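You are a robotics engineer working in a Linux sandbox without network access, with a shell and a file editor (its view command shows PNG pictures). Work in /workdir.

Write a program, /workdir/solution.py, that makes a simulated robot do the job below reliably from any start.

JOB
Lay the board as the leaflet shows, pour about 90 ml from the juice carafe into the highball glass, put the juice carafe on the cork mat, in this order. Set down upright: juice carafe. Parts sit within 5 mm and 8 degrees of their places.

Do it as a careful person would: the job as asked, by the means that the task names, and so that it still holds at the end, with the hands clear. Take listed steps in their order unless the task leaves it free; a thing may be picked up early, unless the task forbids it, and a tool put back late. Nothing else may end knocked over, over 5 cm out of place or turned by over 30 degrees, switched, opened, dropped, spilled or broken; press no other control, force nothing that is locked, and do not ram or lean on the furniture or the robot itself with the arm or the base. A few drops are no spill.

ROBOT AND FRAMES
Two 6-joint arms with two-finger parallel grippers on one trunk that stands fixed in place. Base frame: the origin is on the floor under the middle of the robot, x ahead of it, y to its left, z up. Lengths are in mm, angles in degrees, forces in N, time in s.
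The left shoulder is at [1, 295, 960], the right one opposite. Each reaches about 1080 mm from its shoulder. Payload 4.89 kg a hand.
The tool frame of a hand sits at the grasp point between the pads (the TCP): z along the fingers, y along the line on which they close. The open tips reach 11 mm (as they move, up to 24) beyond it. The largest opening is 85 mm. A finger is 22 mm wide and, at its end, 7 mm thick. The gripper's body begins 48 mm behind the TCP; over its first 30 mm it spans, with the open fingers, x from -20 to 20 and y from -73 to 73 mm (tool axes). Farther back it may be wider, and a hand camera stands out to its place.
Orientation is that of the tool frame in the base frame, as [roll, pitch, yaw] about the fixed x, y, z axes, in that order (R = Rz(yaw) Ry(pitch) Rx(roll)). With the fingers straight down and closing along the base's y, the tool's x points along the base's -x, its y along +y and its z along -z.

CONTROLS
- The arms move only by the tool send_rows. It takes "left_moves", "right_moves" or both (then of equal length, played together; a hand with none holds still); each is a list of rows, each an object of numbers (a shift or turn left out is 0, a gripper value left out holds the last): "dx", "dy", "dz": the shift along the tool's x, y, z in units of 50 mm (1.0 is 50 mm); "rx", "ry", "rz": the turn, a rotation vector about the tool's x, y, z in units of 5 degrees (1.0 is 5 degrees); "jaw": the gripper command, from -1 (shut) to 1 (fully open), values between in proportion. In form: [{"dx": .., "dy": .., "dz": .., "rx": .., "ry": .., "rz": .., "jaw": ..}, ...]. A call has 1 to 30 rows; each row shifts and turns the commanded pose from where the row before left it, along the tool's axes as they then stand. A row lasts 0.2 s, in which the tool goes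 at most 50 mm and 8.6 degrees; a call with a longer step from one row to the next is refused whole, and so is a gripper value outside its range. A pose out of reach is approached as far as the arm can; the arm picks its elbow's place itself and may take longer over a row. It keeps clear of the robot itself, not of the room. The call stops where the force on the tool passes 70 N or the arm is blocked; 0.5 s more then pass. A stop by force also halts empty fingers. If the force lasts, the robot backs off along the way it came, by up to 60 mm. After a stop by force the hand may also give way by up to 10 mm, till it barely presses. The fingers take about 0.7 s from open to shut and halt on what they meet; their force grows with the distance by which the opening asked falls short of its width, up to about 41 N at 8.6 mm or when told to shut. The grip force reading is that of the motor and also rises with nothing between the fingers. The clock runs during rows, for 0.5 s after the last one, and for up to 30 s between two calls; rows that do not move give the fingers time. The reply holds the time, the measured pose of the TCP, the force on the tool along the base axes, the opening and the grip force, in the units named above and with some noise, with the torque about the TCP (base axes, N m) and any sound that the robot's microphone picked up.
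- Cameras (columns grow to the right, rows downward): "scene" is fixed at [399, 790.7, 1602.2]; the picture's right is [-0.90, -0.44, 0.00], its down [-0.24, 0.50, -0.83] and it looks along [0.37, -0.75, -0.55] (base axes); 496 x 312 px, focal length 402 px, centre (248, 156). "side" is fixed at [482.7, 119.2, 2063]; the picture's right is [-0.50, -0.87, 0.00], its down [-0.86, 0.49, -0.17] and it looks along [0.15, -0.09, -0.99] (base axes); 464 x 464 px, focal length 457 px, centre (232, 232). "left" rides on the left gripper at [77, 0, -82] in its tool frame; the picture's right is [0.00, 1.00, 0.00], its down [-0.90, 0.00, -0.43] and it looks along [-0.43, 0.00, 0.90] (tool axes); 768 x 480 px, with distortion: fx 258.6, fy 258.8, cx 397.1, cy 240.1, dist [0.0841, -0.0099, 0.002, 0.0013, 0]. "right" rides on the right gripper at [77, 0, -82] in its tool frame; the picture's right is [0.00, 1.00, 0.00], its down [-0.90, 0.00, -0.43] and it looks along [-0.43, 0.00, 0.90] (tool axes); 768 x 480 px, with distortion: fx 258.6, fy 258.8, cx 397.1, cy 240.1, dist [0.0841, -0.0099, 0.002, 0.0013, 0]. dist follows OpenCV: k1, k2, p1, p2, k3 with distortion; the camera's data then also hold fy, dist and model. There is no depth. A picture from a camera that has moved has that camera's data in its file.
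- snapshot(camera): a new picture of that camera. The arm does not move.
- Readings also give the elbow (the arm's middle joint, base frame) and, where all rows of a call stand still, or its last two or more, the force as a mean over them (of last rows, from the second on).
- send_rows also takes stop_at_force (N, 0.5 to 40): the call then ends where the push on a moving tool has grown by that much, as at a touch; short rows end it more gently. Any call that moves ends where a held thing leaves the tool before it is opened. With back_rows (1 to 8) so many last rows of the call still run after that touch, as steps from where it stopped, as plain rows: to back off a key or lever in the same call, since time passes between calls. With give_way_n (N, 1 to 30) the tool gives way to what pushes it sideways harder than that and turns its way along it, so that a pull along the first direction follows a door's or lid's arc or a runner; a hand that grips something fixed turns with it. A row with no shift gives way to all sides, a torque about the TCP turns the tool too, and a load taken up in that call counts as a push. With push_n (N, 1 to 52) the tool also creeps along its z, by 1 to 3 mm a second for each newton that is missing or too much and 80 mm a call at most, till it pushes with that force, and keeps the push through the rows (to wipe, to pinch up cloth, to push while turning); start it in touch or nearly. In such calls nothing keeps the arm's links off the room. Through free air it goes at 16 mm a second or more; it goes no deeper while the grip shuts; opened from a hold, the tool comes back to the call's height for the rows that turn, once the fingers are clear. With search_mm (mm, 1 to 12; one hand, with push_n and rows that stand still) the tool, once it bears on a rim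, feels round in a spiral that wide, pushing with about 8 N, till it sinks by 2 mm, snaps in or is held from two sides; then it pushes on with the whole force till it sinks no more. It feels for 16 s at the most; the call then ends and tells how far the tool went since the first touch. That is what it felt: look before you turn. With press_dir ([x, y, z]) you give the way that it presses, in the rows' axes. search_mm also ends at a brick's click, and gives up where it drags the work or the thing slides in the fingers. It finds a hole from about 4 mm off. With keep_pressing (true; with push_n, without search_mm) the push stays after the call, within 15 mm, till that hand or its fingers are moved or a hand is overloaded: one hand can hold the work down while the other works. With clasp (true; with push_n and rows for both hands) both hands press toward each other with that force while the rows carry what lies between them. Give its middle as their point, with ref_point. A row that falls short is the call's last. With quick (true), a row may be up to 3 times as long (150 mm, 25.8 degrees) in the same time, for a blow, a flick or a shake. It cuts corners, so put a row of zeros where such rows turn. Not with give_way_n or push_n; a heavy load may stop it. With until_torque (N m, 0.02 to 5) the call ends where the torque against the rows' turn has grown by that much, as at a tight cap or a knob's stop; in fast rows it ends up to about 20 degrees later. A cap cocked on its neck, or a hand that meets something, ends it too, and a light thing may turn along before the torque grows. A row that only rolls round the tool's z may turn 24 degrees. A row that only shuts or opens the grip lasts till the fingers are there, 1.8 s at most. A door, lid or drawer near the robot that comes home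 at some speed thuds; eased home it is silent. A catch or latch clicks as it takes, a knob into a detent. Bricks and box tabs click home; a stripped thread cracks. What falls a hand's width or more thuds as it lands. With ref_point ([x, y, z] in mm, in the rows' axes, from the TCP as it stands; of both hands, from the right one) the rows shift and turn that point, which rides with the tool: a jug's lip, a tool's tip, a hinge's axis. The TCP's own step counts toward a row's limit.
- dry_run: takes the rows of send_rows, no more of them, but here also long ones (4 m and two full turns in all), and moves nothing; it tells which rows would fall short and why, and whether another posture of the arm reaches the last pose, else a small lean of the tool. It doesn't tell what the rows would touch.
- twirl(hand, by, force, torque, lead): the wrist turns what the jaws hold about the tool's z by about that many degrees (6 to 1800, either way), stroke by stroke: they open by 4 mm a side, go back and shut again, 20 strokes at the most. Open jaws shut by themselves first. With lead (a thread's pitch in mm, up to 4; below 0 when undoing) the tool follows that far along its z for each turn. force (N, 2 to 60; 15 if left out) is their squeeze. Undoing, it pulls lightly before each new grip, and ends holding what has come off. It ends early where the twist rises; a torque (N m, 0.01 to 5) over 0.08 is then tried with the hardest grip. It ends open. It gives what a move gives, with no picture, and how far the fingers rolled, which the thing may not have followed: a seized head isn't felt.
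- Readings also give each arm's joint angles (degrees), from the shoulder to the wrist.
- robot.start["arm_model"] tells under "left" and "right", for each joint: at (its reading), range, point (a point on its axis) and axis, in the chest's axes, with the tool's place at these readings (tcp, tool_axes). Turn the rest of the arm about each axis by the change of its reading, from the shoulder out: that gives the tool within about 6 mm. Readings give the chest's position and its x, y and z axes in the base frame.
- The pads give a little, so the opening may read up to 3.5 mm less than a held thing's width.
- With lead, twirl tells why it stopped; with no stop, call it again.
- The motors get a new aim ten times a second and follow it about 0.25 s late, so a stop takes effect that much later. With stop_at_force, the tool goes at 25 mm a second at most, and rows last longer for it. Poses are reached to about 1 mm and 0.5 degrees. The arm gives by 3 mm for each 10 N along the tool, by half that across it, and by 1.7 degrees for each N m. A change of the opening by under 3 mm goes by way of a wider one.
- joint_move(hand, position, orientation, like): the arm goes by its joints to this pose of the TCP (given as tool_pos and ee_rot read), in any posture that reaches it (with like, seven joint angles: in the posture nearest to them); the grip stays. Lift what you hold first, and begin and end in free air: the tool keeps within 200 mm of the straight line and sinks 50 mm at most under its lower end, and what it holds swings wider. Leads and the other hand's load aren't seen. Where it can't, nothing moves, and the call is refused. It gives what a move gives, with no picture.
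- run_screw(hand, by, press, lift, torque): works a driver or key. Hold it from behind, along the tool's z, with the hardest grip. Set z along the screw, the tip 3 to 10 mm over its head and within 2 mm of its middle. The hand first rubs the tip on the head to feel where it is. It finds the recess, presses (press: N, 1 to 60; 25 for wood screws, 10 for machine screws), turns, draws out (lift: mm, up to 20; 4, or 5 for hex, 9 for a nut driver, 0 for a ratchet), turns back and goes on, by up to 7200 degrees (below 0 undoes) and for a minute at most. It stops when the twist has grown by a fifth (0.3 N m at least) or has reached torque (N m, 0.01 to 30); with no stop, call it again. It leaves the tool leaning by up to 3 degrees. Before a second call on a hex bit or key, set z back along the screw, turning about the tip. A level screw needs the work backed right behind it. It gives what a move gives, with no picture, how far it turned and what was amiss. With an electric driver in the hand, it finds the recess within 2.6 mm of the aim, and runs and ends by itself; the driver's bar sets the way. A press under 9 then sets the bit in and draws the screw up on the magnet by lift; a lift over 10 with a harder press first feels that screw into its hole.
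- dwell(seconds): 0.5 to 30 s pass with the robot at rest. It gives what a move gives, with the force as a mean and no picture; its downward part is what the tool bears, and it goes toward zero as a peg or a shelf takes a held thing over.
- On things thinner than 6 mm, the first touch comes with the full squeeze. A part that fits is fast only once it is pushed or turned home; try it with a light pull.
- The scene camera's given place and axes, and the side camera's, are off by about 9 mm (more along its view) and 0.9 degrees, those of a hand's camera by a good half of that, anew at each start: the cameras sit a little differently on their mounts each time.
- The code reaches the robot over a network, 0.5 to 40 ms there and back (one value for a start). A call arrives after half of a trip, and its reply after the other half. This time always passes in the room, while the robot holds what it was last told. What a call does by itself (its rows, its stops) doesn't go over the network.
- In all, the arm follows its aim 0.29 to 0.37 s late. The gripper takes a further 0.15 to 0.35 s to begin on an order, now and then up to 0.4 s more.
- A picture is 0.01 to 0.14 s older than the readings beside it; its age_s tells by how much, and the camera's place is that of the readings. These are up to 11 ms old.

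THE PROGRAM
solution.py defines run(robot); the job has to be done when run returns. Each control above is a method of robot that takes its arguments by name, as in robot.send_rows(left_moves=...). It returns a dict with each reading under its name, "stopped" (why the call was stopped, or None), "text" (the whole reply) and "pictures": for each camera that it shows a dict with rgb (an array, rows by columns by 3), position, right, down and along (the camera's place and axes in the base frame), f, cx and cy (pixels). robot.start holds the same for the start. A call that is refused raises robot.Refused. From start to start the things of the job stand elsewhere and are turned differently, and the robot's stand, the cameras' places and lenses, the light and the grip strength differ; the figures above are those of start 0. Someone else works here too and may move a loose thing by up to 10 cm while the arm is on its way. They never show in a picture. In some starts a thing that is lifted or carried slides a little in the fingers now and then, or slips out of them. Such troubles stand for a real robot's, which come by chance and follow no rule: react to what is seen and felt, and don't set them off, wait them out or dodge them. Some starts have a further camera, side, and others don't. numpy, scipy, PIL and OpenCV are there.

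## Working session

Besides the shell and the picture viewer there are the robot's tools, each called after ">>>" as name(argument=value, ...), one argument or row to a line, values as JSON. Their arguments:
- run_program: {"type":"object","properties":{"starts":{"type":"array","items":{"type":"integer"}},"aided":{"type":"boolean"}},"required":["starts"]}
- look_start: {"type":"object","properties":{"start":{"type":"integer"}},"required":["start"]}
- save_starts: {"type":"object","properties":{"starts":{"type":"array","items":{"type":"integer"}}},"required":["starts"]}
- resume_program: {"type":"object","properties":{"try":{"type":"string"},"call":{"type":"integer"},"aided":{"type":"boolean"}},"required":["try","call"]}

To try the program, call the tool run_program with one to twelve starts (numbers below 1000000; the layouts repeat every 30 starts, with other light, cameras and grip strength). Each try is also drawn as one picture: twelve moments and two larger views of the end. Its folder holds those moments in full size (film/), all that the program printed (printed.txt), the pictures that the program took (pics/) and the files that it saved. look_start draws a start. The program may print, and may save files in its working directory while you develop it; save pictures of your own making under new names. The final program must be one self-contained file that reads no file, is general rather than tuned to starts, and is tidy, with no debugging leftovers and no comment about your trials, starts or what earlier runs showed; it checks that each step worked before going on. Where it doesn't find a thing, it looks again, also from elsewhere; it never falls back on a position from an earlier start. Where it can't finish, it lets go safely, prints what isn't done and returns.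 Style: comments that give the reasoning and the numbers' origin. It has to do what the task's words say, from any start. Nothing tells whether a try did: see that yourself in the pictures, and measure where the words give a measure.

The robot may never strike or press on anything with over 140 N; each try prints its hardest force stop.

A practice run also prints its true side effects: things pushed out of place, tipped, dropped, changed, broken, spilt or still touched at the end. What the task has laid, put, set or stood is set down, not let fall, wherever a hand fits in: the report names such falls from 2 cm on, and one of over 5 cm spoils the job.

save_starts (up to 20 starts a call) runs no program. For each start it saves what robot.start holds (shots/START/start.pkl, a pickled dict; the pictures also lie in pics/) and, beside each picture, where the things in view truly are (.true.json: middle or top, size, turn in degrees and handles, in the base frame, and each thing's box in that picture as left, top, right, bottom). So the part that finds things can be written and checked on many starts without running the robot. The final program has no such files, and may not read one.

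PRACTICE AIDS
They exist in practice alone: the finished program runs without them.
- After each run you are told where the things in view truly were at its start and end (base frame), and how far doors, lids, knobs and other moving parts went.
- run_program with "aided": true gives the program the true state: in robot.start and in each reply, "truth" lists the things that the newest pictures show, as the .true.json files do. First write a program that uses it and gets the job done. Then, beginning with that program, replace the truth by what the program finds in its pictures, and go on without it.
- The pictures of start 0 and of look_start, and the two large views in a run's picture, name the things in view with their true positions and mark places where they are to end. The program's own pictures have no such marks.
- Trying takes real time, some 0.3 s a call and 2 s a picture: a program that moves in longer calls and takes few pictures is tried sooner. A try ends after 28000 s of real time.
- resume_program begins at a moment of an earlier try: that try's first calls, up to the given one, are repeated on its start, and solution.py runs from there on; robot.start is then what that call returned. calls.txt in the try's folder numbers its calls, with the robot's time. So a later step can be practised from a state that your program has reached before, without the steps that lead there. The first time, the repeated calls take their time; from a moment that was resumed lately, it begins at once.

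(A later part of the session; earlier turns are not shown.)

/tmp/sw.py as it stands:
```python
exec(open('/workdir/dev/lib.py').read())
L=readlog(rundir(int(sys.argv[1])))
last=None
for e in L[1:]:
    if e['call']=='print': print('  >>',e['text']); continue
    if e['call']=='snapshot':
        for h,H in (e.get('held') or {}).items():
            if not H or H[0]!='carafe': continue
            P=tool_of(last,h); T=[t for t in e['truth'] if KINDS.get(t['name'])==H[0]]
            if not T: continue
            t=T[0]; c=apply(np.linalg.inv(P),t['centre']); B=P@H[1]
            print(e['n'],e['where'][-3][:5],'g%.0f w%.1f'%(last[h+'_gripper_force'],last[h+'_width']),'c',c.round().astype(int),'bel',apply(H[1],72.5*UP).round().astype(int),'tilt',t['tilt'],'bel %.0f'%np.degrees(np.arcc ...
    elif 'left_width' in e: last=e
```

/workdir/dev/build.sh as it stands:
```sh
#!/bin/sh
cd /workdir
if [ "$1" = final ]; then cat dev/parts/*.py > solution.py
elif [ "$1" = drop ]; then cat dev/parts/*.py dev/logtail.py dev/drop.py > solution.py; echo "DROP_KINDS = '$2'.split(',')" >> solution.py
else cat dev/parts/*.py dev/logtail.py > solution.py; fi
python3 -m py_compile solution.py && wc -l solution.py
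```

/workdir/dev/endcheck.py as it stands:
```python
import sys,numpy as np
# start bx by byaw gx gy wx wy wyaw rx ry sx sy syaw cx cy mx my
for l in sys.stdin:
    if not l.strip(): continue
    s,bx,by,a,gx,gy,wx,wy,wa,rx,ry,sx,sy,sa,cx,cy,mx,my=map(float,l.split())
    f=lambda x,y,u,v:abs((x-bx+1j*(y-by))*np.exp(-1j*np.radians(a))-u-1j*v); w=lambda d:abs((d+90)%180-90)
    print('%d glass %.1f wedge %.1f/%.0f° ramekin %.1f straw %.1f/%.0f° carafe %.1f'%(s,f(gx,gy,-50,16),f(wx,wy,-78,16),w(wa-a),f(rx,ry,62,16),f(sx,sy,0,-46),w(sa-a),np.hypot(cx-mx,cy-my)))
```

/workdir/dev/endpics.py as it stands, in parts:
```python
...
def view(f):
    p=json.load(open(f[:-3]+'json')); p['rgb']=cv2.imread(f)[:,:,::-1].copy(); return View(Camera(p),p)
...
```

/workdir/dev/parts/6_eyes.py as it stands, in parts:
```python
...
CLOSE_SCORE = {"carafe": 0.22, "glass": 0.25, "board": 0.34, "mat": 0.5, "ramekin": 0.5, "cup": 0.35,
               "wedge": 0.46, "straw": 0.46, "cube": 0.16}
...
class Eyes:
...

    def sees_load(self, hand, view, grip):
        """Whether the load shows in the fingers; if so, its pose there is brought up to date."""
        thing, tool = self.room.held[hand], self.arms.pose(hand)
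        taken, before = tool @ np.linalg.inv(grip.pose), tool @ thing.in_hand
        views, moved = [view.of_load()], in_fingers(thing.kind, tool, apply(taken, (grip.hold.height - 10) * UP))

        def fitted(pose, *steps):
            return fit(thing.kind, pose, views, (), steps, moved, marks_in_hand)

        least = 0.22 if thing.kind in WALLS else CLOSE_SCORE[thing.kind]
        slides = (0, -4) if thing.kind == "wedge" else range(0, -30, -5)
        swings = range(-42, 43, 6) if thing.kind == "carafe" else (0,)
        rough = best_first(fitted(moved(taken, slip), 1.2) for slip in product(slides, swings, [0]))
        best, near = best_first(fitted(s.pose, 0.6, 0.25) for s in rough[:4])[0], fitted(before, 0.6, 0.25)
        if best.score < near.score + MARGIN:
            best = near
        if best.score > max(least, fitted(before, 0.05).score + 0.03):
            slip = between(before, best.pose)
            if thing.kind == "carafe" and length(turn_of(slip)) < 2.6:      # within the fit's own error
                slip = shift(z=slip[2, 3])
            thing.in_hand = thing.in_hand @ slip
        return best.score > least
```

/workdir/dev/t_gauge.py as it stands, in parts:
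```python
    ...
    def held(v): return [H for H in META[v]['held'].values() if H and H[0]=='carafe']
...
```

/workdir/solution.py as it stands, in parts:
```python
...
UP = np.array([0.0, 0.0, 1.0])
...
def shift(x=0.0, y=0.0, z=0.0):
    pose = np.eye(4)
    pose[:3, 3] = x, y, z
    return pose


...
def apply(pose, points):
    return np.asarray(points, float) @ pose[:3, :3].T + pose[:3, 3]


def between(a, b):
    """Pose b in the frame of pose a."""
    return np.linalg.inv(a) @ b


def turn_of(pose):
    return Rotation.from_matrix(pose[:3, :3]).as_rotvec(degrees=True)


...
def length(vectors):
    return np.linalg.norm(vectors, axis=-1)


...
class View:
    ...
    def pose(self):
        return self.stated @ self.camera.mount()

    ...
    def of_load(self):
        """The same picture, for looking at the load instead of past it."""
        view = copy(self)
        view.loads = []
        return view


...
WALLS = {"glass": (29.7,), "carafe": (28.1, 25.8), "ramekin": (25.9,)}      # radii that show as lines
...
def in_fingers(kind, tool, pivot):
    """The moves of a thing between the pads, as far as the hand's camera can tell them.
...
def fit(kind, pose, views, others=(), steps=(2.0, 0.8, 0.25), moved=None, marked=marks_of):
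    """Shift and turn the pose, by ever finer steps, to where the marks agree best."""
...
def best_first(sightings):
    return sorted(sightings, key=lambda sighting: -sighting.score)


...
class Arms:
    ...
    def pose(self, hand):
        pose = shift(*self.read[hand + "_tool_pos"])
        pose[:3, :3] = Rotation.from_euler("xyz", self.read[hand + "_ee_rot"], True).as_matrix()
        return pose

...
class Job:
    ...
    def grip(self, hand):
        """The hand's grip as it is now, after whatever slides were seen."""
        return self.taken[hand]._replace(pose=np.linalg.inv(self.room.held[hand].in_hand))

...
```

View /workdir/v/show.png

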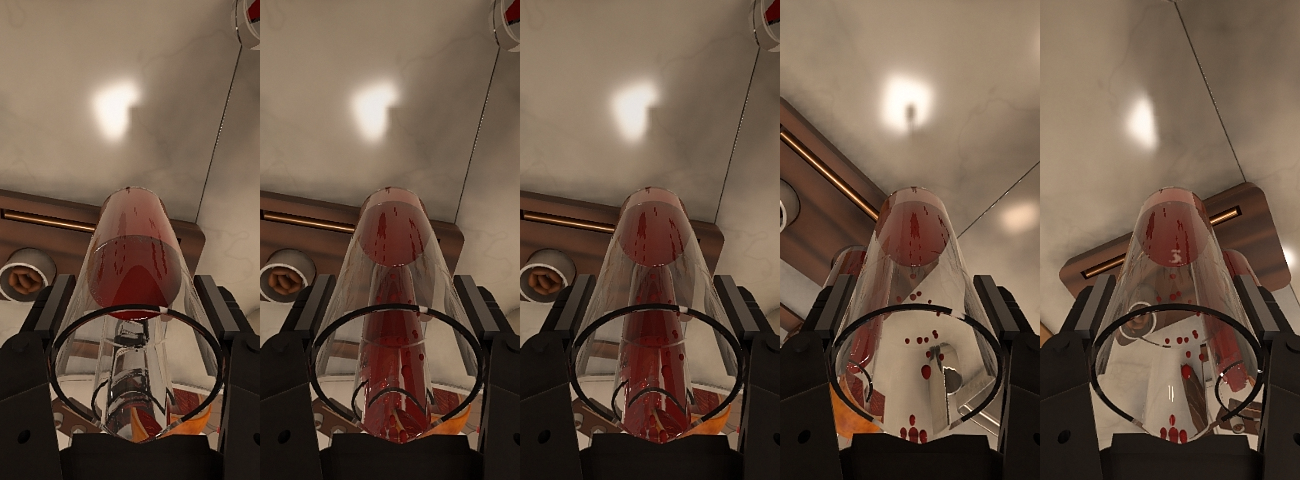

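```bash
cd /workdir; python3 - <<'E'
import re
f='dev/parts/6_eyes.py'; s=open(f).read(); i=s.index('    def sees_load')
s=s[:i]+'''    def sees_load(self, hand, view, grip):
        """Whether what was taken by this grip shows in the fingers; if so, its pose there is renewed."""
        thing, tool = self.room.held[hand], self.arms.pose(hand)
        taken, before = tool @ np.linalg.inv(grip.pose), tool @ thing.in_hand
        fingertips = apply(taken, (grip.hold.height - 10) * UP)
        views, moved = [view.of_load()], in_fingers(thing.kind, tool, fingertips)

        def fitted(pose, *steps):
            return fit(thing.kind, pose, views, (), steps, moved, marks_in_hand)

        least = 0.22 if thing.kind in WALLS else CLOSE_SCORE[thing.kind]
        slides = (0, -4) if thing.kind == "wedge" else range(0, -35, -5)
        swings = range(-42, 43, 6) if thing.kind == "carafe" else (0,)
        rough = best_first(fitted(moved(taken, slip), 1.2) for slip in product(slides, swings, [0]))
        best, near = best_first(fitted(s.pose, 0.6, 0.25) for s in rough[:4])[0], fitted(before, 0.6, 0.25)
        if best.score < near.score + 0.05:      # a real slip of 5 mm gains twice as much
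            best = near
        if best.score > max(least, fitted(before, 0.05).score + 0.03):
            slip = between(before, best.pose)
            if thing.kind == "carafe" and length(turn_of(slip)) < 2.8:      # within the fit's own error
                slip = shift(z=slip[2, 3])
            thing.in_hand = thing.in_hand @ slip
        return best.score > least
'''
open(f,'w').write(s)
E
dev/build.sh final; awk 'length>112' solution.py; python3 -m pyflakes solution.py 2>/dev/null; diff dev/final_v3.py solution.py; cat > /tmp/only.py <<'E'
_rec=records
records=lambda k,p:[r for r in _rec(k,p) if any(s in r[0] for s in('048_','029_start35','039_start35'))]
E
python3 dev/t_inhand3.py carafe 0 /tmp/only.py; dev/build.sh
```

```text
2241 solution.py
503c503,505
<         """The same picture, for looking at the load instead of past it."""
---
>         """The same picture, for looking at the load instead of past it.
> 
>         A vessel's rim shows right beside the gripper's body, so the margin round that is given up."""
505c507
<         view.loads = []
---
>         view.loads, view.free = [], cv2.dilate(self.free, disc(11))
747,749c749,755
<     return [("edge", np.vstack([rim(kind, 0.3), rim(kind, 3.2 if kind == "ramekin" else 2.3)]), 1.0),
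<             ("edge", apply(facing, np.vstack(walls)), 0.5),
<             *[("edge", apply(facing, foot[foot[:, :, 0].min(1) > x]), 0.5) for foot in feet]]
---
>     marks = [("edge", np.vstack([rim(kind, 0.3), rim(kind, 3.2 if kind == "ramekin" else 2.3)]), 1.0),
>              ("edge", apply(facing, np.vstack(walls)), 0.5),
>              *[("edge", apply(facing, foot[foot[:, :, 0].min(1) > x]), 0.5) for foot in feet]]
>     if kind == "carafe":        # other things have round edges too, but only here does the red end
>         near_side = apply(facing @ turn("z", -40), ring(CARAFE_BORE, 0, 36)[:9])
>         marks += [("juice", near_side + 14 * UP, 0.4), ("juice", near_side, -0.4)]
>     return marks
772,773c778,779
<     Each may slide along its axis. The tipped carafe also swings about the fingertips, and the
<     ramekin may sit off the pads' middle."""
---
>     Each may slide along its axis, and the ramekin may sit off the pads' middle. The carafe swings
>     about the fingertips; its small shift to the side takes up what the camera's place is off by."""
775,777c781,784
<         held_at, closing, up = apply(pose, pivot), tool[:3, 1], pose[:3, 2]
<         slide = by[0] * up + 0.5 * by[1] * (kind == "ramekin") * np.cross(up, closing)
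<         return shift(*slide) @ about(held_at - 10 * up, 0.7 * by[1] * (kind == "carafe") * closing) @ pose
---
>         closing, up = tool[:3, 1], pose[:3, 2]
>         if kind == "carafe":
>             return about(pivot, 0.7 * by[1] * closing) @ shift(*by[0] * up + 0.4 * by[2] * closing) @ pose
>         return shift(*by[0] * up + 0.5 * by[1] * (kind == "ramekin") * np.cross(up, closing)) @ pose
823c830
<     outline = apply(pose, MARKS[kind][0][1])
---
>     outline = apply(pose, MARKS[kind][0][1] if marked is marks_of else SURFACE[kind])
1419,1420c1426,1427
<     def sees_load(self, hand, view, pivot):
<         """Whether the load shows in the fingers; if so, its pose there is brought up to date."""
---
>     def sees_load(self, hand, view, grip):
>         """Whether what was taken by this grip shows in the fingers; if so, its pose there is renewed."""
1422c1429,1431
<         views, moved = [view.of_load()], in_fingers(thing.kind, tool, pivot)
---
>         taken, before = tool @ np.linalg.inv(grip.pose), tool @ thing.in_hand
>         fingertips = apply(taken, (grip.hold.height - 10) * UP)
>         views, moved = [view.of_load()], in_fingers(thing.kind, tool, fingertips)
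1427,1428c1436,1437
<         before, least = tool @ thing.in_hand, 0.22 if thing.kind in WALLS else CLOSE_SCORE[thing.kind]
<         slides = (0, -4) if thing.kind == "wedge" else range(0, -30, -5)
---
>         least = 0.22 if thing.kind in WALLS else CLOSE_SCORE[thing.kind]
>         slides = (0, -4) if thing.kind == "wedge" else range(0, -35, -5)
1430,1431c1439,1442
<         rough = best_first(fitted(moved(before, slip), 1.2) for slip in product(slides, swings))
<         best = best_first(fitted(s.pose, 0.6, 0.25) for s in [Sighting(0, 0, before), *rough[:4]])[0]
---
>         rough = best_first(fitted(moved(taken, slip), 1.2) for slip in product(slides, swings, [0]))
>         best, near = best_first(fitted(s.pose, 0.6, 0.25) for s in rough[:4])[0], fitted(before, 0.6, 0.25)
>         if best.score < near.score + 0.05:      # a real slip of 5 mm gains twice as much
>             best = near
1434c1445
<             if thing.kind == "carafe" and length(turn_of(slip)) < 2.6:      # within the fit's own error
---
>             if thing.kind == "carafe" and length(turn_of(slip)) < 2.8:      # within the fit's own error
1809,1810c1820
<         pivot = self.taken[hand].hold.height * UP
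<         if kind not in ("cube", "straw") and not self.eyes.sees_load(hand, view, pivot):
---
>         if kind not in ("cube", "straw") and not self.eyes.sees_load(hand, view, self.taken[hand]):
1883c1893
<         arms.feel(hand, raised(tool, -12))
---
>         arms.feel(hand, raised(tool, -40))
carafe 101 unseen 0 moved>4 12 false swings 0 t 1.6
 err [0.34 0.46 0.56 1.01 2.49 2.94 3.06] 
 score [0.3  0.3  0.35 0.43 0.51 0.53 0.55] 
 margin [-0.01  0.04  0.06  0.09  0.14  0.17  0.2 ] 
 false [0.16 0.19 0.21 0.25 0.3  0.34 0.37] 
 gain unmoved [-0.01 -0.   -0.    0.    0.02  0.04  0.1 ] 
 gain moved [0.24 0.25 0.26 0.28 0.32 0.35 0.36]
029_start355 278 carafe gauge ok1 moved 7.1 err 2.5 swing 10.1 fine 0.30 true 0.24 false 0.22 gain 0.24
048_start361 285 carafe gauge ok1 moved 1.3 err 0.8 swing 0.0 fine 0.41 true 0.33 false 0.34 gain 0.00
2286 solution.py
```

```bash
cd /workdir; sed -n '/def follow/,/def jaws/p' dev/parts/5_motion.py; sed -n '/def feel/,/^$/p' dev/parts/5_motion.py; echo "380 722 35 15 669 38 642 32 -165 778 67 734 -10 -165 720 -259 720 -260 | 381 718 -23 -85 731 27 728 55 95 739 -85 672 -26 -85 721 -360 720 -360 | 383 730 4 66 695 -36 684 -61 -113 740 67 772 -16 65 719 -260 720 -260 | 384 703 94 -96 724 143 727 170 -97 713 30 657 98 -96 719 -260 720 -260 | 385 752 -79 -86 765 -28 763 0 94 773 -139 705 -83 -86 719 -360 720 -360 | 386 773 125 -91 790 176 790 203 88 785 61 726 127 89 719 -160 720 -160 | 387 715 -200 93 701 -253 702 -279 93 696 -140 760 -199 93 716 -411 720 -410 | 388 674 -45 89 657 -94 657 -121 -89 660 18 720 -45 -90 720 -262 720 -260 | 389 724 -27 109 726 -78 735 -104 -71 688 26 768 -13 -70 720 -259 720 -260" | tr '|' '\n' | python3 dev/endcheck.py
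```

```text
    def follow(self, hand, poses, **options):
        """Go through the poses, one a row. Returns why the arm stopped early, if it did."""
        rows = []
        for pose in poses:
            # A step that is too long for a row is split.
            count = max(int(np.ceil(steps_between(self.aim[hand], pose, (49.5, 8.5)))), 1)
            for part in blend(self.aim[hand], pose, np.arange(1, count + 1) / count):
                step = between(self.aim[hand], part)
                rows.append(dict(zip(("dx", "dy", "dz", "rx", "ry", "rz"),
                                     np.r_[step[:3, 3] / 50, turn_of(step) / 5].tolist())))
                self.aim[hand] = part
        for first in range(0, len(rows), 30):
            if self.send(hand, rows[first:first + 30], **options):
                return self.read["stopped"]
        # Rows are relative, so the aim is drawn toward the reading lest small errors add up.
        short = steps_between(self.pose(hand), self.aim[hand], (10.0, 4.0)) > 1
        self.aim[hand] = blend(self.aim[hand], self.pose(hand), [1.0 if short else 0.45])[0]
        return "it fell short" if short else None

    def move(self, hand, stations, pace=QUICK, upright=False):
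        """Go straight from one station to the next."""
        legs = [eased(a, b, pace, upright) for a, b in zip([self.aim[hand], *stations], stations)]
        while legs:
            poses = legs.pop(0)
            while legs and len(poses) + len(legs[0]) <= 30:     # a call ends at a station
                poses += legs.pop(0)
            why = self.follow(hand, poses)
            if why:
                raise Failed(f"the {hand} arm stopped on its way: {why}")

    def feel(self, hand, pose, force=3.0, step=1.5):
        """Go slowly toward a pose until something is touched. Returns whether it was."""
        count = int(np.ceil(steps_between(self.aim[hand], pose, (step, 1.0))))
        poses = blend(self.aim[hand], pose, np.arange(1, count + 1) / count)
        return bool(self.follow(hand, poses, stop_at_force=force))

    def rest(self, hand, rows=2):
        self.send(hand, [STILL] * rows)

    def jaws(self, hand, opening):
    def feel(self, hand, pose, force=3.0, step=1.5):
        """Go slowly toward a pose until something is touched. Returns whether it was."""
        count = int(np.ceil(steps_between(self.aim[hand], pose, (step, 1.0))))
        poses = blend(self.aim[hand], pose, np.arange(1, count + 1) / count)
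        return bool(self.follow(hand, poses, stop_at_force=force))

380 glass 0.7 wedge 1.8/0° ramekin 0.6 straw 0.6/0° carafe 1.0
381 glass 1.9 wedge 1.4/0° ramekin 1.7 straw 1.0/0° carafe 1.0
383 glass 0.8 wedge 0.4/1° ramekin 0.6 straw 1.3/1° carafe 1.0
384 glass 1.0 wedge 0.1/1° ramekin 0.9 straw 0.8/0° carafe 1.0
385 glass 0.5 wedge 0.5/0° ramekin 1.0 straw 1.4/0° carafe 1.0
386 glass 1.3 wedge 0.5/1° ramekin 3.4 straw 1.6/0° carafe 1.0
387 glass 2.3 wedge 1.1/0° ramekin 1.1 straw 1.7/0° carafe 4.1
388 glass 0.7 wedge 1.7/2° ramekin 1.2 straw 0.8/1° carafe 2.0
389 glass 1.7 wedge 2.1/0° ramekin 0.8 straw 1.1/1° carafe 1.0
```

>>> run_program(
  starts=[382,355],
  aided=true,
)

```text
start 382: the program ran to its end; ended at 573 s after 292 calls; force stops 0; side effects: none; picture: runs/049_start382/film.png
truly, at the start (base frame, mm): serving board middle [751.0, -262.0, 956.0], turned -77.0 degrees; highball glass middle [537.0, -400.0, 1017.0], turned 66.0 degrees; large ice cube middle [678.0, -76.0, 959.0], turned -5.0 degrees; large ice cube middle [725.0, 23.0, 959.0], turned 33.0 degrees; large ice cube middle [620.0, -60.0, 959.0], turned -88.0 degrees; large ice cube middle [880.0, 9.0, 959.0], turned -84.0 degrees; notched orange wedge middle [805.0, -83.0, 983.0], turned -92.0 degrees; almond ramekin middle [897.0, -480.0, 962.0], turned 156.0 degrees; copper straw middle [874.0, -141.0, 965.0], turned -87.0 degrees; juice carafe middle [555.0, -298.0, 1018.0], turned -15.0 degrees; cork mat top [720.0, -460.0, 950.0], turned -90.0 degrees; rocks glass middle [510.0, -90.0, 1002.0], turned -79.0 degrees
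truly, at the end (base frame, mm): serving board middle [751.0, -262.0, 956.0], turned -77.0 degrees; highball glass middle [755.0, -209.0, 1032.0], turned 80.0 degrees; large ice cube middle [756.0, -207.0, 1014.0], turned -31.0 degrees; large ice cube middle [757.0, -209.0, 1042.0], turned -1.0 degrees; large ice cube middle [751.0, -211.0, 986.0], turned -121.0 degrees; large ice cube middle [752.0, -209.0, 1070.0], turned -122.0 degrees; notched orange wedge middle [747.0, -183.0, 1103.0], turned -76.0 degrees; almond ramekin middle [781.0, -319.0, 977.0], turned 154.0 degrees; copper straw middle [708.0, -273.0, 964.0], turned -77.0 degrees; juice carafe middle [720.0, -459.0, 1023.0], turned -178.0 degrees; cork mat top [720.0, -460.0, 950.0], turned -90.0 degrees
[161] glass did not show.
[271] Poured 89 ml.
[292] All steps are done.
real 771 cpu 149 sim 572 calls 293

start 355: the program ran to its end; ended at 636 s after 329 calls; force stops 0; side effects: none; picture: runs/049_start355/film.png
truly, at the start (base frame, mm): serving board middle [752.0, -79.0, 956.0], turned -86.0 degrees; highball glass middle [520.0, -283.0, 1017.0], turned 123.0 degrees; large ice cube middle [697.0, 217.0, 963.0], turned -79.0 degrees; large ice cube middle [734.0, 87.0, 959.0], turned -49.0 degrees; large ice cube middle [631.0, -1.0, 959.0], turned 28.0 degrees; large ice cube middle [881.0, 228.0, 959.0], turned 77.0 degrees; notched orange wedge middle [881.0, 141.0, 983.0], turned -120.0 degrees; almond ramekin middle [610.0, -264.0, 962.0], turned -9.0 degrees; copper straw middle [886.0, -187.0, 965.0], turned -106.0 degrees; juice carafe middle [777.0, -261.0, 1018.0], turned -85.0 degrees; cork mat top [720.0, -360.0, 950.0], turned -90.0 degrees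; rocks glass middle [510.0, 10.0, 1002.0], turned -79.0 degrees
truly, at the end (base frame, mm): serving board middle [752.0, -79.0, 956.0], turned -86.0 degrees; highball glass middle [766.0, -27.0, 1032.0], turned 142.0 degrees; large ice cube middle [762.0, -29.0, 1014.0], turned -105.0 degrees; large ice cube middle [770.0, -29.0, 1042.0], turned -58.0 degrees; large ice cube middle [764.0, -20.0, 986.0], turned -33.0 degrees; large ice cube middle [763.0, -24.0, 1070.0], turned 121.0 degrees; notched orange wedge middle [764.0, 1.0, 1103.0], turned 95.0 degrees; almond ramekin middle [772.0, -140.0, 977.0], turned -8.0 degrees; copper straw middle [707.0, -81.0, 964.0], turned -85.0 degrees; juice carafe middle [719.0, -361.0, 1023.0], turned 142.0 degrees; cork mat top [720.0, -360.0, 950.0], turned -90.0 degrees
[67] glass did not show.
[184] ramekin did not show.
[297] Poured 88 ml.
[317] carafe did not show.
[329] All steps are done.
real 823 cpu 154 sim 636 calls 330
```

```bash
cd /workdir; python3 /tmp/sw.py 355 | cut -c1-110; dev/build.sh final; cp solution.py dev/final_v4.py; rm -rf dev/parts_v4; cp -r dev/parts dev/parts_v4; tail -12 solution.py
```

```text
  >> Once more: the glass did not show where it had been.
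  >> Once more: the ramekin did not show where it had been.
245 carry g22 w57.1 c [ 1  0 46] bel [ 0  0 46] tilt 0 bel 0 az180 dyaw0
263 carry g21 w58.0 c [24  0 30] bel [24  0 31] tilt 0 bel 0 az-29 dyaw2
267 gauge g22 w58.0 c [24  0 30] bel [23  0 30] tilt 0 bel 0 az-29 dyaw2
271 gauge g21 w58.0 c [24  1 30] bel [22  0 29] tilt 0 bel 0 az-29 dyaw2
275 gauge g21 w58.0 c [24  1 30] bel [23  0 29] tilt 0 bel 0 az-29 dyaw3
279 pour g21 w58.0 c [24  0 30] bel [23  0 29] tilt 52 bel 52 az-29 dyaw2
289 gauge g21 w57.7 c [24  0 31] bel [23  0 29] tilt 0 bel 0 az-29 dyaw3
293 gauge g20 w57.7 c [24  0 30] bel [23  0 29] tilt 0 bel 0 az-29 dyaw2
297 gauge g20 w57.7 c [24  0 30] bel [23  0 29] tilt 0 bel 0 az-29 dyaw3
  >> Poured 88 ml.
300 carry g18 w56.9 c [28 -1 33] bel [23  0 29] tilt 0 bel 0 az-29 dyaw6
304 lower g18 w56.9 c [27  0 33] bel [26  0 34] tilt 0 bel 0 az-29 dyaw6
  >> Once more: the carafe did not show where it had been.
  >> All steps are done.
2241 solution.py
                    self.let_go(hand)
                self.room.park(hand)
        undone = [text for step, (_, text) in STEPS.items() if not self.done(step)]
        print("Not done: " + "; ".join(undone) + "." if undone else "All steps are done.")


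def run(robot):
    job = Job(robot)
    try:
        job.work()
    finally:
        job.finish()
```

>>> run_program(
  starts=[390,391,392,393,394,395,396,397,398,399],
)

```text
start 390: the program ran to its end; ended at 562 s after 277 calls; force stops 0; side effects: none; picture: runs/050_start390/film.png
truly, at the start (base frame, mm): serving board middle [723.0, -27.0, 956.0], turned 149.0 degrees; highball glass middle [522.0, -51.0, 1017.0], turned 94.0 degrees; large ice cube middle [687.0, 155.0, 959.0], turned -164.0 degrees; large ice cube middle [1006.0, 347.0, 959.0], turned 108.0 degrees; large ice cube middle [643.0, 320.0, 959.0], turned 91.0 degrees; large ice cube middle [761.0, 176.0, 959.0], turned 111.0 degrees; notched orange wedge middle [848.0, 139.0, 983.0], turned -93.0 degrees; almond ramekin middle [540.0, -216.0, 962.0], turned -157.0 degrees; copper straw middle [908.0, -49.0, 965.0], turned -89.0 degrees; juice carafe middle [840.0, -203.0, 1018.0], turned 65.0 degrees; cork mat top [720.0, -260.0, 950.0], turned -90.0 degrees; rocks glass middle [510.0, 110.0, 1002.0], turned -79.0 degrees
truly, at the end (base frame, mm): serving board middle [723.0, -27.0, 956.0], turned 149.0 degrees; highball glass middle [759.0, -66.0, 1032.0], turned 64.0 degrees; large ice cube middle [760.0, -67.0, 986.0], turned 165.0 degrees; large ice cube middle [759.0, -69.0, 1070.0], turned 90.0 degrees; large ice cube middle [756.0, -65.0, 1014.0], turned 59.0 degrees; large ice cube middle [761.0, -66.0, 1042.0], turned 74.0 degrees; notched orange wedge middle [782.0, -80.0, 1103.0], turned -29.0 degrees; almond ramekin middle [662.0, -10.0, 977.0], turned -173.0 degrees; copper straw middle [746.0, 13.0, 964.0], turned -31.0 degrees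; juice carafe middle [719.0, -259.0, 1023.0], turned -5.0 degrees; cork mat top [720.0, -260.0, 950.0], turned -90.0 degrees
Poured 87 ml.
All steps are done.

start 391: the program ran to its end; ended at 553 s after 278 calls; force stops 0; side effects: none; picture: runs/050_start391/film.png
truly, at the start (base frame, mm): serving board middle [713.0, 92.0, 956.0], turned -102.0 degrees; highball glass middle [542.0, -187.0, 1017.0], turned 90.0 degrees; large ice cube middle [982.0, 288.0, 959.0], turned -131.0 degrees; large ice cube middle [561.0, 357.0, 959.0], turned -172.0 degrees; large ice cube middle [737.0, 260.0, 959.0], turned 86.0 degrees; large ice cube middle [571.0, 270.0, 959.0], turned 127.0 degrees; notched orange wedge middle [851.0, 170.0, 983.0], turned -102.0 degrees; almond ramekin middle [589.0, -398.0, 962.0], turned 164.0 degrees; copper straw middle [865.0, -32.0, 965.0], turned -85.0 degrees; juice carafe middle [741.0, -95.0, 1018.0], turned -41.0 degrees; cork mat top [720.0, -260.0, 950.0], turned -90.0 degrees; rocks glass middle [510.0, 110.0, 1002.0], turned -79.0 degrees
truly, at the end (base frame, mm): serving board middle [713.0, 92.0, 956.0], turned -102.0 degrees; highball glass middle [740.0, 137.0, 1032.0], turned 139.0 degrees; large ice cube middle [740.0, 135.0, 1070.0], turned -177.0 degrees; large ice cube middle [743.0, 137.0, 1014.0], turned 153.0 degrees; large ice cube middle [740.0, 139.0, 1042.0], turned 79.0 degrees; large ice cube middle [740.0, 136.0, 986.0], turned 93.0 degrees; notched orange wedge middle [746.0, 163.0, 1103.0], turned -101.0 degrees; almond ramekin middle [718.0, 28.0, 977.0], turned 93.0 degrees; copper straw middle [669.0, 102.0, 964.0], turned -101.0 degrees; juice carafe middle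 [718.0, -262.0, 1023.0], turned 84.0 degrees; cork mat top [720.0, -260.0, 950.0], turned -90.0 degrees
Poured 93 ml.
All steps are done.

start 392: the program ran to its end; ended at 680 s after 331 calls; force stops 0; side effects: none; picture: runs/050_start392/film.png
truly, at the start (base frame, mm): serving board middle [663.0, -40.0, 956.0], turned 91.0 degrees; highball glass middle [532.0, -517.0, 1017.0], turned 52.0 degrees; large ice cube middle [767.0, 64.0, 959.0], turned 153.0 degrees; large ice cube middle [970.0, 142.0, 959.0], turned -63.0 degrees; large ice cube middle [955.0, 259.0, 959.0], turned -68.0 degrees; large ice cube middle [761.0, 208.0, 963.0], turned 114.0 degrees; notched orange wedge middle [841.0, 92.0, 951.0], turned 1.0 degrees; almond ramekin middle [808.0, -46.0, 962.0], turned -128.0 degrees; copper straw middle [803.0, -211.0, 965.0], turned -53.0 degrees; juice carafe middle [634.0, -296.0, 1018.0], turned -176.0 degrees; cork mat top [720.0, -410.0, 950.0], turned -90.0 degrees; rocks glass middle [510.0, -40.0, 1002.0], turned -79.0 degrees
truly, at the end (base frame, mm): serving board middle [663.0, -40.0, 956.0], turned 91.0 degrees; highball glass middle [648.0, -91.0, 1032.0], turned 127.0 degrees; large ice cube middle [649.0, -92.0, 986.0], turned 120.0 degrees; large ice cube middle [648.0, -90.0, 1042.0], turned -120.0 degrees; large ice cube middle [649.0, -93.0, 1070.0], turned -135.0 degrees; large ice cube middle [645.0, -86.0, 1014.0], turned 89.0 degrees; notched orange wedge middle [649.0, -119.0, 1103.0], turned -90.0 degrees; almond ramekin middle [647.0, 20.0, 977.0], turned -127.0 degrees; copper straw middle [710.0, -41.0, 964.0], turned -89.0 degrees; juice carafe middle [720.0, -408.0, 1023.0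], turned -26.0 degrees; cork mat top [720.0, -410.0, 950.0], turned -90.0 degrees
Once more: the board did not show where it had been.
Poured 93 ml.
Once more: the carafe did not show where it had been.
All steps are done.

start 393: the program ran to its end; ended at 611 s after 307 calls; force stops 0; side effects: none; picture: runs/050_start393/film.png
truly, at the start (base frame, mm): serving board middle [714.0, 6.0, 956.0], turned -179.0 degrees; highball glass middle [555.0, -392.0, 1017.0], turned 35.0 degrees; large ice cube middle [966.0, 212.0, 959.0], turned 144.0 degrees; large ice cube middle [748.0, 241.0, 959.0], turned 55.0 degrees; large ice cube middle [740.0, 164.0, 959.0], turned 100.0 degrees; large ice cube middle [655.0, 401.0, 959.0], turned 64.0 degrees; notched orange wedge middle [832.0, 139.0, 983.0], turned -104.0 degrees; almond ramekin middle [888.0, -228.0, 962.0], turned 123.0 degrees; copper straw middle [890.0, 10.0, 965.0], turned -81.0 degrees; juice carafe middle [607.0, -177.0, 1018.0], turned 150.0 degrees; cork mat top [720.0, -260.0, 950.0], turned -90.0 degrees; rocks glass middle [510.0, 110.0, 1002.0], turned -79.0 degrees
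truly, at the end (base frame, mm): serving board middle [714.0, 6.0, 956.0], turned -179.0 degrees; highball glass middle [764.0, -9.0, 1032.0], turned 36.0 degrees; large ice cube middle [765.0, -10.0, 1070.0], turned 121.0 degrees; large ice cube middle [765.0, -8.0, 1042.0], turned 32.0 degrees; large ice cube middle [763.0, -14.0, 986.0], turned 59.0 degrees; large ice cube middle [763.0, -5.0, 1014.0], turned 32.0 degrees; notched orange wedge middle [791.0, -9.0, 1103.0], turned -179.0 degrees; almond ramekin middle [651.0, -10.0, 977.0], turned 93.0 degrees; copper straw middle [711.0, 51.0, 964.0], turned 1.0 degrees; juice carafe middle [720.0, -260.0, 1023.0], turned 47.0 degrees; cork mat top [720.0, -260.0, 950.0], turned -90.0 degrees
Once more: the cube did not show where it had been.
Poured 87 ml.
Once more: the mat did not show where it had been.
All steps are done.

start 394: the program ran to its end; ended at 593 s after 293 calls; force stops 0; side effects: none; picture: runs/050_start394/film.png
truly, at the start (base frame, mm): serving board middle [727.0, 25.0, 956.0], turned -168.0 degrees; highball glass middle [475.0, -174.0, 1017.0], turned 15.0 degrees; large ice cube middle [707.0, 177.0, 959.0], turned -125.0 degrees; large ice cube middle [849.0, 248.0, 959.0], turned 92.0 degrees; large ice cube middle [719.0, 236.0, 959.0], turned -23.0 degrees; large ice cube middle [608.0, 313.0, 959.0], turned -47.0 degrees; notched orange wedge middle [833.0, 159.0, 951.0], turned -111.0 degrees; almond ramekin middle [634.0, -154.0, 962.0], turned -177.0 degrees; copper straw middle [890.0, 30.0, 965.0], turned -90.0 degrees; juice carafe middle [757.0, -122.0, 1018.0], turned 71.0 degrees; cork mat top [720.0, -260.0, 950.0], turned -90.0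 degrees; rocks glass middle [510.0, 110.0, 1002.0], turned -79.0 degrees
truly, at the end (base frame, mm): serving board middle [727.0, 25.0, 956.0], turned -168.0 degrees; highball glass middle [781.0, 19.0, 1032.0], turned 27.0 degrees; large ice cube middle [778.0, 21.0, 1014.0], turned -155.0 degrees; large ice cube middle [782.0, 19.0, 1070.0], turned 117.0 degrees; large ice cube middle [780.0, 17.0, 1042.0], turned -61.0 degrees; large ice cube middle [779.0, 21.0, 986.0], turned -64.0 degrees; notched orange wedge middle [808.0, 25.0, 1103.0], turned -169.0 degrees; almond ramekin middle [669.0, -4.0, 977.0], turned 164.0 degrees; copper straw middle [716.0, 70.0, 964.0], turned 12.0 degrees; juice carafe middle [721.0, -259.0, 1023.0], turned -30.0 degrees; cork mat top [720.0, -260.0, 950.0], turned -90.0 degrees
Poured 89 ml.
All steps are done.

start 395: the program ran to its end; ended at 575 s after 291 calls; force stops 0; side effects: none; picture: runs/050_start395/film.png
truly, at the start (base frame, mm): serving board middle [770.0, -11.0, 956.0], turned -99.0 degrees; highball glass middle [630.0, -26.0, 1017.0], turned -112.0 degrees; large ice cube middle [756.0, 227.0, 959.0], turned 48.0 degrees; large ice cube middle [544.0, 213.0, 959.0], turned 130.0 degrees; large ice cube middle [634.0, 298.0, 959.0], turned -88.0 degrees; large ice cube middle [638.0, 214.0, 959.0], turned 49.0 degrees; notched orange wedge middle [858.0, 172.0, 983.0], turned -79.0 degrees; almond ramekin middle [509.0, -239.0, 962.0], turned -96.0 degrees; copper straw middle [917.0, 60.0, 965.0], turned -86.0 degrees; juice carafe middle [606.0, -128.0, 1018.0], turned -53.0 degrees; cork mat top [720.0, -260.0, 950.0], turned -90.0 degrees; rocks glass middle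 [510.0, 110.0, 1002.0], turned -79.0 degrees
truly, at the end (base frame, mm): serving board middle [770.0, -11.0, 956.0], turned -99.0 degrees; highball glass middle [795.0, 36.0, 1032.0], turned -90.0 degrees; large ice cube middle [793.0, 37.0, 1070.0], turned 37.0 degrees; large ice cube middle [795.0, 36.0, 986.0], turned 141.0 degrees; large ice cube middle [798.0, 36.0, 1042.0], turned -144.0 degrees; large ice cube middle [795.0, 39.0, 1014.0], turned 36.0 degrees; notched orange wedge middle [799.0, 63.0, 1103.0], turned -99.0 degrees; almond ramekin middle [777.0, -75.0, 977.0], turned -150.0 degrees; copper straw middle [725.0, -6.0, 964.0], turned 81.0 degrees; juice carafe middle [720.0, -261.0, 1023.0], turned -166.0 degrees; cork mat top [720.0, -260.0, 950.0], turned -90.0 degrees
Poured 89 ml.
Once more: the carafe did not show where it had been.
All steps are done.

start 396: the program ran to its end; ended at 1035 s after 521 calls; force stops 0; side effects: dr cup tipped; dr cup was pushed out of place; dr cup was dropped, not set down; picture: runs/050_start396/film.png
truly, at the start (base frame, mm): serving board middle [735.0, -77.0, 956.0], turned -79.0 degrees; highball glass middle [477.0, -128.0, 1017.0], turned -147.0 degrees; large ice cube middle [559.0, 273.0, 959.0], turned -145.0 degrees; large ice cube middle [674.0, 145.0, 959.0], turned -3.0 degrees; large ice cube middle [593.0, 210.0, 959.0], turned 128.0 degrees; large ice cube middle [984.0, 274.0, 959.0], turned -133.0 degrees; notched orange wedge middle [894.0, 179.0, 951.0], turned 93.0 degrees; almond ramekin middle [571.0, -259.0, 962.0], turned -180.0 degrees; copper straw middle [861.0, -93.0, 965.0], turned -93.0 degrees; juice carafe middle [582.0, -105.0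, 1018.0], turned -63.0 degrees; cork mat top [720.0, -310.0, 950.0], turned -90.0 degrees; rocks glass middle [510.0, 60.0, 1002.0], turned -79.0 degrees
truly, at the end (base frame, mm): serving board middle [735.0, -77.0, 956.0], turned -79.0 degrees; highball glass middle [742.0, -24.0, 1032.0], turned 164.0 degrees; large ice cube middle [739.0, -23.0, 986.0], turned -137.0 degrees; large ice cube middle [739.0, -27.0, 1042.0], turned -19.0 degrees; large ice cube middle [743.0, -19.0, 1014.0], turned 131.0 degrees; large ice cube middle [740.0, -25.0, 1070.0], turned 176.0 degrees; notched orange wedge middle [740.0, 3.0, 1103.0], turned -81.0 degrees; almond ramekin middle [762.0, -134.0, 977.0], turned 161.0 degrees; copper straw middle [688.0, -85.0, 964.0], turned -79.0 degrees; juice carafe middle [720.0, -312.0, 1023.0], turned -163.0 degrees; cork mat top [720.0, -310.0, 950.0], turned -90.0 degrees
Once more: the cup left the fingers.
Once more: the glass did not show where it had been.
The wedge does not show well in the fingers.
Once more: the wedge did not show where it had been.
Once more: the straw did not show where it had been.
Once more: the straw did not show where it had been.
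Once more: the straw did not show where it had been.
Poured 98 ml.
Once more: the carafe did not show where it had been.
All steps are done.

start 397: the program ran to its end; ended at 622 s after 316 calls; force stops 0; side effects: none; picture: runs/050_start397/film.png
truly, at the start (base frame, mm): serving board middle [772.0, -196.0, 956.0], turned -90.0 degrees; highball glass middle [508.0, -516.0, 1017.0], turned -80.0 degrees; large ice cube middle [626.0, 42.0, 959.0], turned -49.0 degrees; large ice cube middle [735.0, 72.0, 959.0], turned -158.0 degrees; large ice cube middle [841.0, 94.0, 959.0], turned -75.0 degrees; large ice cube middle [498.0, -219.0, 959.0], turned 157.0 degrees; notched orange wedge middle [818.0, 3.0, 983.0], turned -60.0 degrees; almond ramekin middle [873.0, -417.0, 962.0], turned 6.0 degrees; copper straw middle [882.0, -117.0, 965.0], turned -98.0 degrees; juice carafe middle [574.0, -306.0, 1018.0], turned 151.0 degrees; cork mat top [720.0, -410.0, 950.0], turned -90.0 degrees; rocks glass middle [510.0, -40.0, 1002.0], turned -79.0 degrees
truly, at the end (base frame, mm): serving board middle [772.0, -196.0, 956.0], turned -90.0 degrees; highball glass middle [791.0, -147.0, 1032.0], turned -155.0 degrees; large ice cube middle [790.0, -143.0, 1014.0], turned -29.0 degrees; large ice cube middle [788.0, -150.0, 1042.0], turned 168.0 degrees; large ice cube middle [789.0, -145.0, 1070.0], turned -44.0 degrees; large ice cube middle [795.0, -147.0, 986.0], turned -167.0 degrees; notched orange wedge middle [792.0, -120.0, 1103.0], turned -91.0 degrees; almond ramekin middle [789.0, -259.0, 977.0], turned -25.0 degrees; copper straw middle [726.0, -196.0, 964.0], turned -91.0 degrees; juice carafe middle [721.0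, -409.0, 1023.0], turned 164.0 degrees; cork mat top [720.0, -410.0, 950.0], turned -90.0 degrees
Once more: the glass did not show where it had been.
Once more: the straw did not show where it had been.
Poured 84 ml.
All steps are done.

start 398: the program ran to its end; ended at 587 s after 300 calls; force stops 0; side effects: none; picture: runs/050_start398/film.png
truly, at the start (base frame, mm): serving board middle [686.0, -32.0, 956.0], turned 179.0 degrees; highball glass middle [457.0, -182.0, 1017.0], turned 109.0 degrees; large ice cube middle [653.0, 259.0, 959.0], turned 75.0 degrees; large ice cube middle [681.0, 140.0, 959.0], turned 115.0 degrees; large ice cube middle [915.0, 107.0, 959.0], turned 37.0 degrees; large ice cube middle [887.0, 245.0, 959.0], turned -136.0 degrees; notched orange wedge middle [789.0, 123.0, 983.0], turned -59.0 degrees; almond ramekin middle [703.0, -147.0, 962.0], turned 173.0 degrees; copper straw middle [853.0, -18.0, 965.0], turned -99.0 degrees; juice carafe middle [833.0, -198.0, 1018.0], turned 164.0 degrees; cork mat top [720.0, -260.0, 950.0], turned -90.0 degrees; rocks glass middle [510.0, 110.0, 1002.0], turned -79.0 degrees
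truly, at the end (base frame, mm): serving board middle [686.0, -32.0, 956.0], turned 179.0 degrees; highball glass middle [736.0, -49.0, 1032.0], turned 62.0 degrees; large ice cube middle [740.0, -43.0, 1014.0], turned 28.0 degrees; large ice cube middle [740.0, -52.0, 986.0], turned 104.0 degrees; large ice cube middle [735.0, -49.0, 1042.0], turned 14.0 degrees; large ice cube middle [738.0, -50.0, 1070.0], turned -166.0 degrees; notched orange wedge middle [764.0, -49.0, 1103.0], turned -2.0 degrees; almond ramekin middle [624.0, -46.0, 977.0], turned 171.0 degrees; copper straw middle [686.0, 14.0, 964.0], turned -1.0 degrees; juice carafe middle [720.0, -259.0, 1023.0], turned 148.0 degrees; cork mat top [720.0, -260.0, 950.0], turned -90.0 degrees
Poured 89 ml.
Once more: the carafe did not show where it had been.
All steps are done.

start 399: the program ran to its end; ended at 612 s after 315 calls; force stops 0; side effects: none; picture: runs/050_start399/film.png
truly, at the start (base frame, mm): serving board middle [723.0, -136.0, 956.0], turned -77.0 degrees; highball glass middle [555.0, -328.0, 1017.0], turned 5.0 degrees; large ice cube middle [820.0, 303.0, 963.0], turned -89.0 degrees; large ice cube middle [656.0, 120.0, 959.0], turned 98.0 degrees; large ice cube middle [813.0, 252.0, 963.0], turned -96.0 degrees; large ice cube middle [643.0, 271.0, 959.0], turned 113.0 degrees; notched orange wedge middle [791.0, 64.0, 983.0], turned -118.0 degrees; almond ramekin middle [568.0, -215.0, 962.0], turned 115.0 degrees; copper straw middle [894.0, -55.0, 965.0], turned -72.0 degrees; juice carafe middle [884.0, -220.0, 1018.0], turned 105.0 degrees; cork mat top [720.0, -360.0, 950.0], turned -90.0 degrees; rocks glass middle [510.0, 10.0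, 1002.0], turned -79.0 degrees
truly, at the end (base frame, mm): serving board middle [723.0, -136.0, 956.0], turned -77.0 degrees; highball glass middle [728.0, -82.0, 1032.0], turned 2.0 degrees; large ice cube middle [729.0, -85.0, 1070.0], turned -62.0 degrees; large ice cube middle [731.0, -86.0, 986.0], turned 56.0 degrees; large ice cube middle [729.0, -82.0, 1042.0], turned -62.0 degrees; large ice cube middle [725.0, -82.0, 1014.0], turned 117.0 degrees; notched orange wedge middle [722.0, -56.0, 1103.0], turned -77.0 degrees; almond ramekin middle [753.0, -193.0, 977.0], turned 113.0 degrees; copper straw middle [679.0, -145.0, 964.0], turned -77.0 degrees; juice carafe middle [719.0, -360.0, 1023.0], turned 134.0 degrees; cork mat top [720.0, -360.0, 950.0], turned -90.0 degrees
Once more: the cube did not show where it had been.
Once more: the glass did not show where it had been.
Once more: the straw did not show where it had been.
Poured 90 ml.
All steps are done.
```

```bash
cd /workdir; sed -n 28,110p runs/050_start396/calls.txt | awk '{printf "%s %s %s;",$1,$2,substr($4,1,4)}'; python3 dev/pics.py 396 30 100; sed -n '/def out_of_the_way/,/^    def [a-z]/p' dev/parts/7_planning.py; grep -n '"cup"' dev/parts/*
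```

```text
28 47.8 send;29 47.8 snap;30 52.7 send;31 53.6 send;32 53.6 snap;33 57.8 send;34 58.6 send;35 58.6 snap;36 61.8 send;37 62.6 send;38 62.7 snap;39 95.3 send;40 99.2 send;41 100.0 send;42 100.1 snap;43 104.7 send;44 109.1 send;45 109.9 send;46 109.9 snap;47 113.2 send;48 114.0 send;49 114.1 snap;50 120.3 send;51 124.4 send;52 128.4 send;53 129.2 send;54 129.2 snap;55 130.6 send;56 135.4 send;57 137.5 send;58 138.3 send;59 139.5 send;60 143.4 send;61 145.5 send;62 146.3 send;63 146.3 snap;64 147.8 send;65 150.0 send;66 150.8 send;67 155.0 send;68 155.8 send;69 155.9 snap;70 158.9 send;71 159.8 send;72 159.8 snap;73 162.8 send;74 163.7 send;75 163.7 snap;76 166.3 send;77 170.2 send;78 171.0 send;79 171.1 snap;80 174.8 send;81 175.6 send;82 175.6 snap;83 179.5 send;84 180.3 send;85 180.4 snap;86 185.3 send;87 186.1 send;88 186.2 snap;89 190.3 send;90 191.1 send;91 191.2 snap;92 194.3 send;93 195.2 send;94 195.2 snap;95 198.8 send;96 201.6 send;97 202.4 send;98 202.4 snap;99 206.2 send;100 207.0 send;101 207.0 snap;102 210.9 send;103 211.7 send;104 211.8 snap;105 216.7 send;106 217.5 send;107 217.6 snap;108 221.7 send;109 222.6 send;110 222.6 snap;    def out_of_the_way(self, neighbour, hindrance):
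        """The plan that moves a neighbour, unturned, to where it adds least to a cost.

        The cup goes only 38 mm, since it is to stay within 50 mm of its place."""
        here, others, options = neighbour.pose, self.room.besides(neighbour), []
        if neighbour.kind == "cup":
            spots = [shift(*aside) @ here for aside in ring(38, 0, 16)]
        else:
            spots = self.free_spots(neighbour, spin(turn_of(here)), self.within_both, 5, yaws=(0,))
        for spot in spots:
            neighbour.pose = spot
            gap = min(each.distance(neighbour.surface()).min() for each in others)
            if gap > 6:
                options.append((hindrance() + 6 / gap, spot))
        neighbour.pose = here
        plans = []
        for (rest, spot), plan in product(cheapest(options, 4), cheapest(self.takes(neighbour, here), 30)):
            plans += [plan._replace(cost=plan.cost + cost + rest, goal=goal) for cost, goal
                      in self.onto(neighbour, [spot @ plan.symmetry])(plan.hand, plan.grip)]
        return min(plans, key=lambda plan: plan.cost, default=None)
dev/parts/1_geometry.py:51:    "cup": (27.0, 40.0), "tumbler": (44.5, 115.0),
dev/parts/4_finding.py:57:    "cup": [("edge", np.vstack([rim("cup", 0.2), rim("cup", 2.6)]), 1.0), ("steel", ring(20, 40, 16), 0.1)],
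dev/parts/4_finding.py:316:                   for thing in things if thing.kind in ("cup", "glass") and apart(guess, thing.pose) < 50])
dev/parts/4_finding.py:334:    count = {"cube": 16, "wedge": 2, "cup": 6, "rest": 6}.get(kind, 3)
dev/parts/4_finding.py:340:    if kind in ("cup", "rest", "cube"):     # the edges of the board and the pan look much like these
dev/parts/6_eyes.py:12:               "mat": 0.55, "ramekin": 0.48, "cup": 0.22, "wedge": 0.34, "straw": 0.36, "rest": 0.45,
dev/parts/6_eyes.py:15:CLOSE_SCORE = {"carafe": 0.22, "glass": 0.25, "board": 0.34, "mat": 0.5, "ramekin": 0.5, "cup": 0.35,
dev/parts/6_eyes.py:17:BYSTANDERS = ("leaflet", "tumbler", "pan", "cup", "rest")       # the job can do without these
dev/parts/7_planning.py:14:    "cup": Hold(53.5, 68, 0, 64, 34, 8, 10, (0, -15, 15, -30, 30, -45, 45)),
dev/parts/7_planning.py:245:        if neighbour.kind == "cup":
dev/parts/8_job.py:395:            if self.cup_moved if neighbour.kind == "cup" else self.in_place(neighbour):
dev/parts/8_job.py:403:                self.cup_moved |= neighbour.kind == "cup"
dev/parts/8_job.py:411:        self.make_way(thing, ["cup"], lambda: cost_of(planner.takes(thing, thing.pose)))
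```

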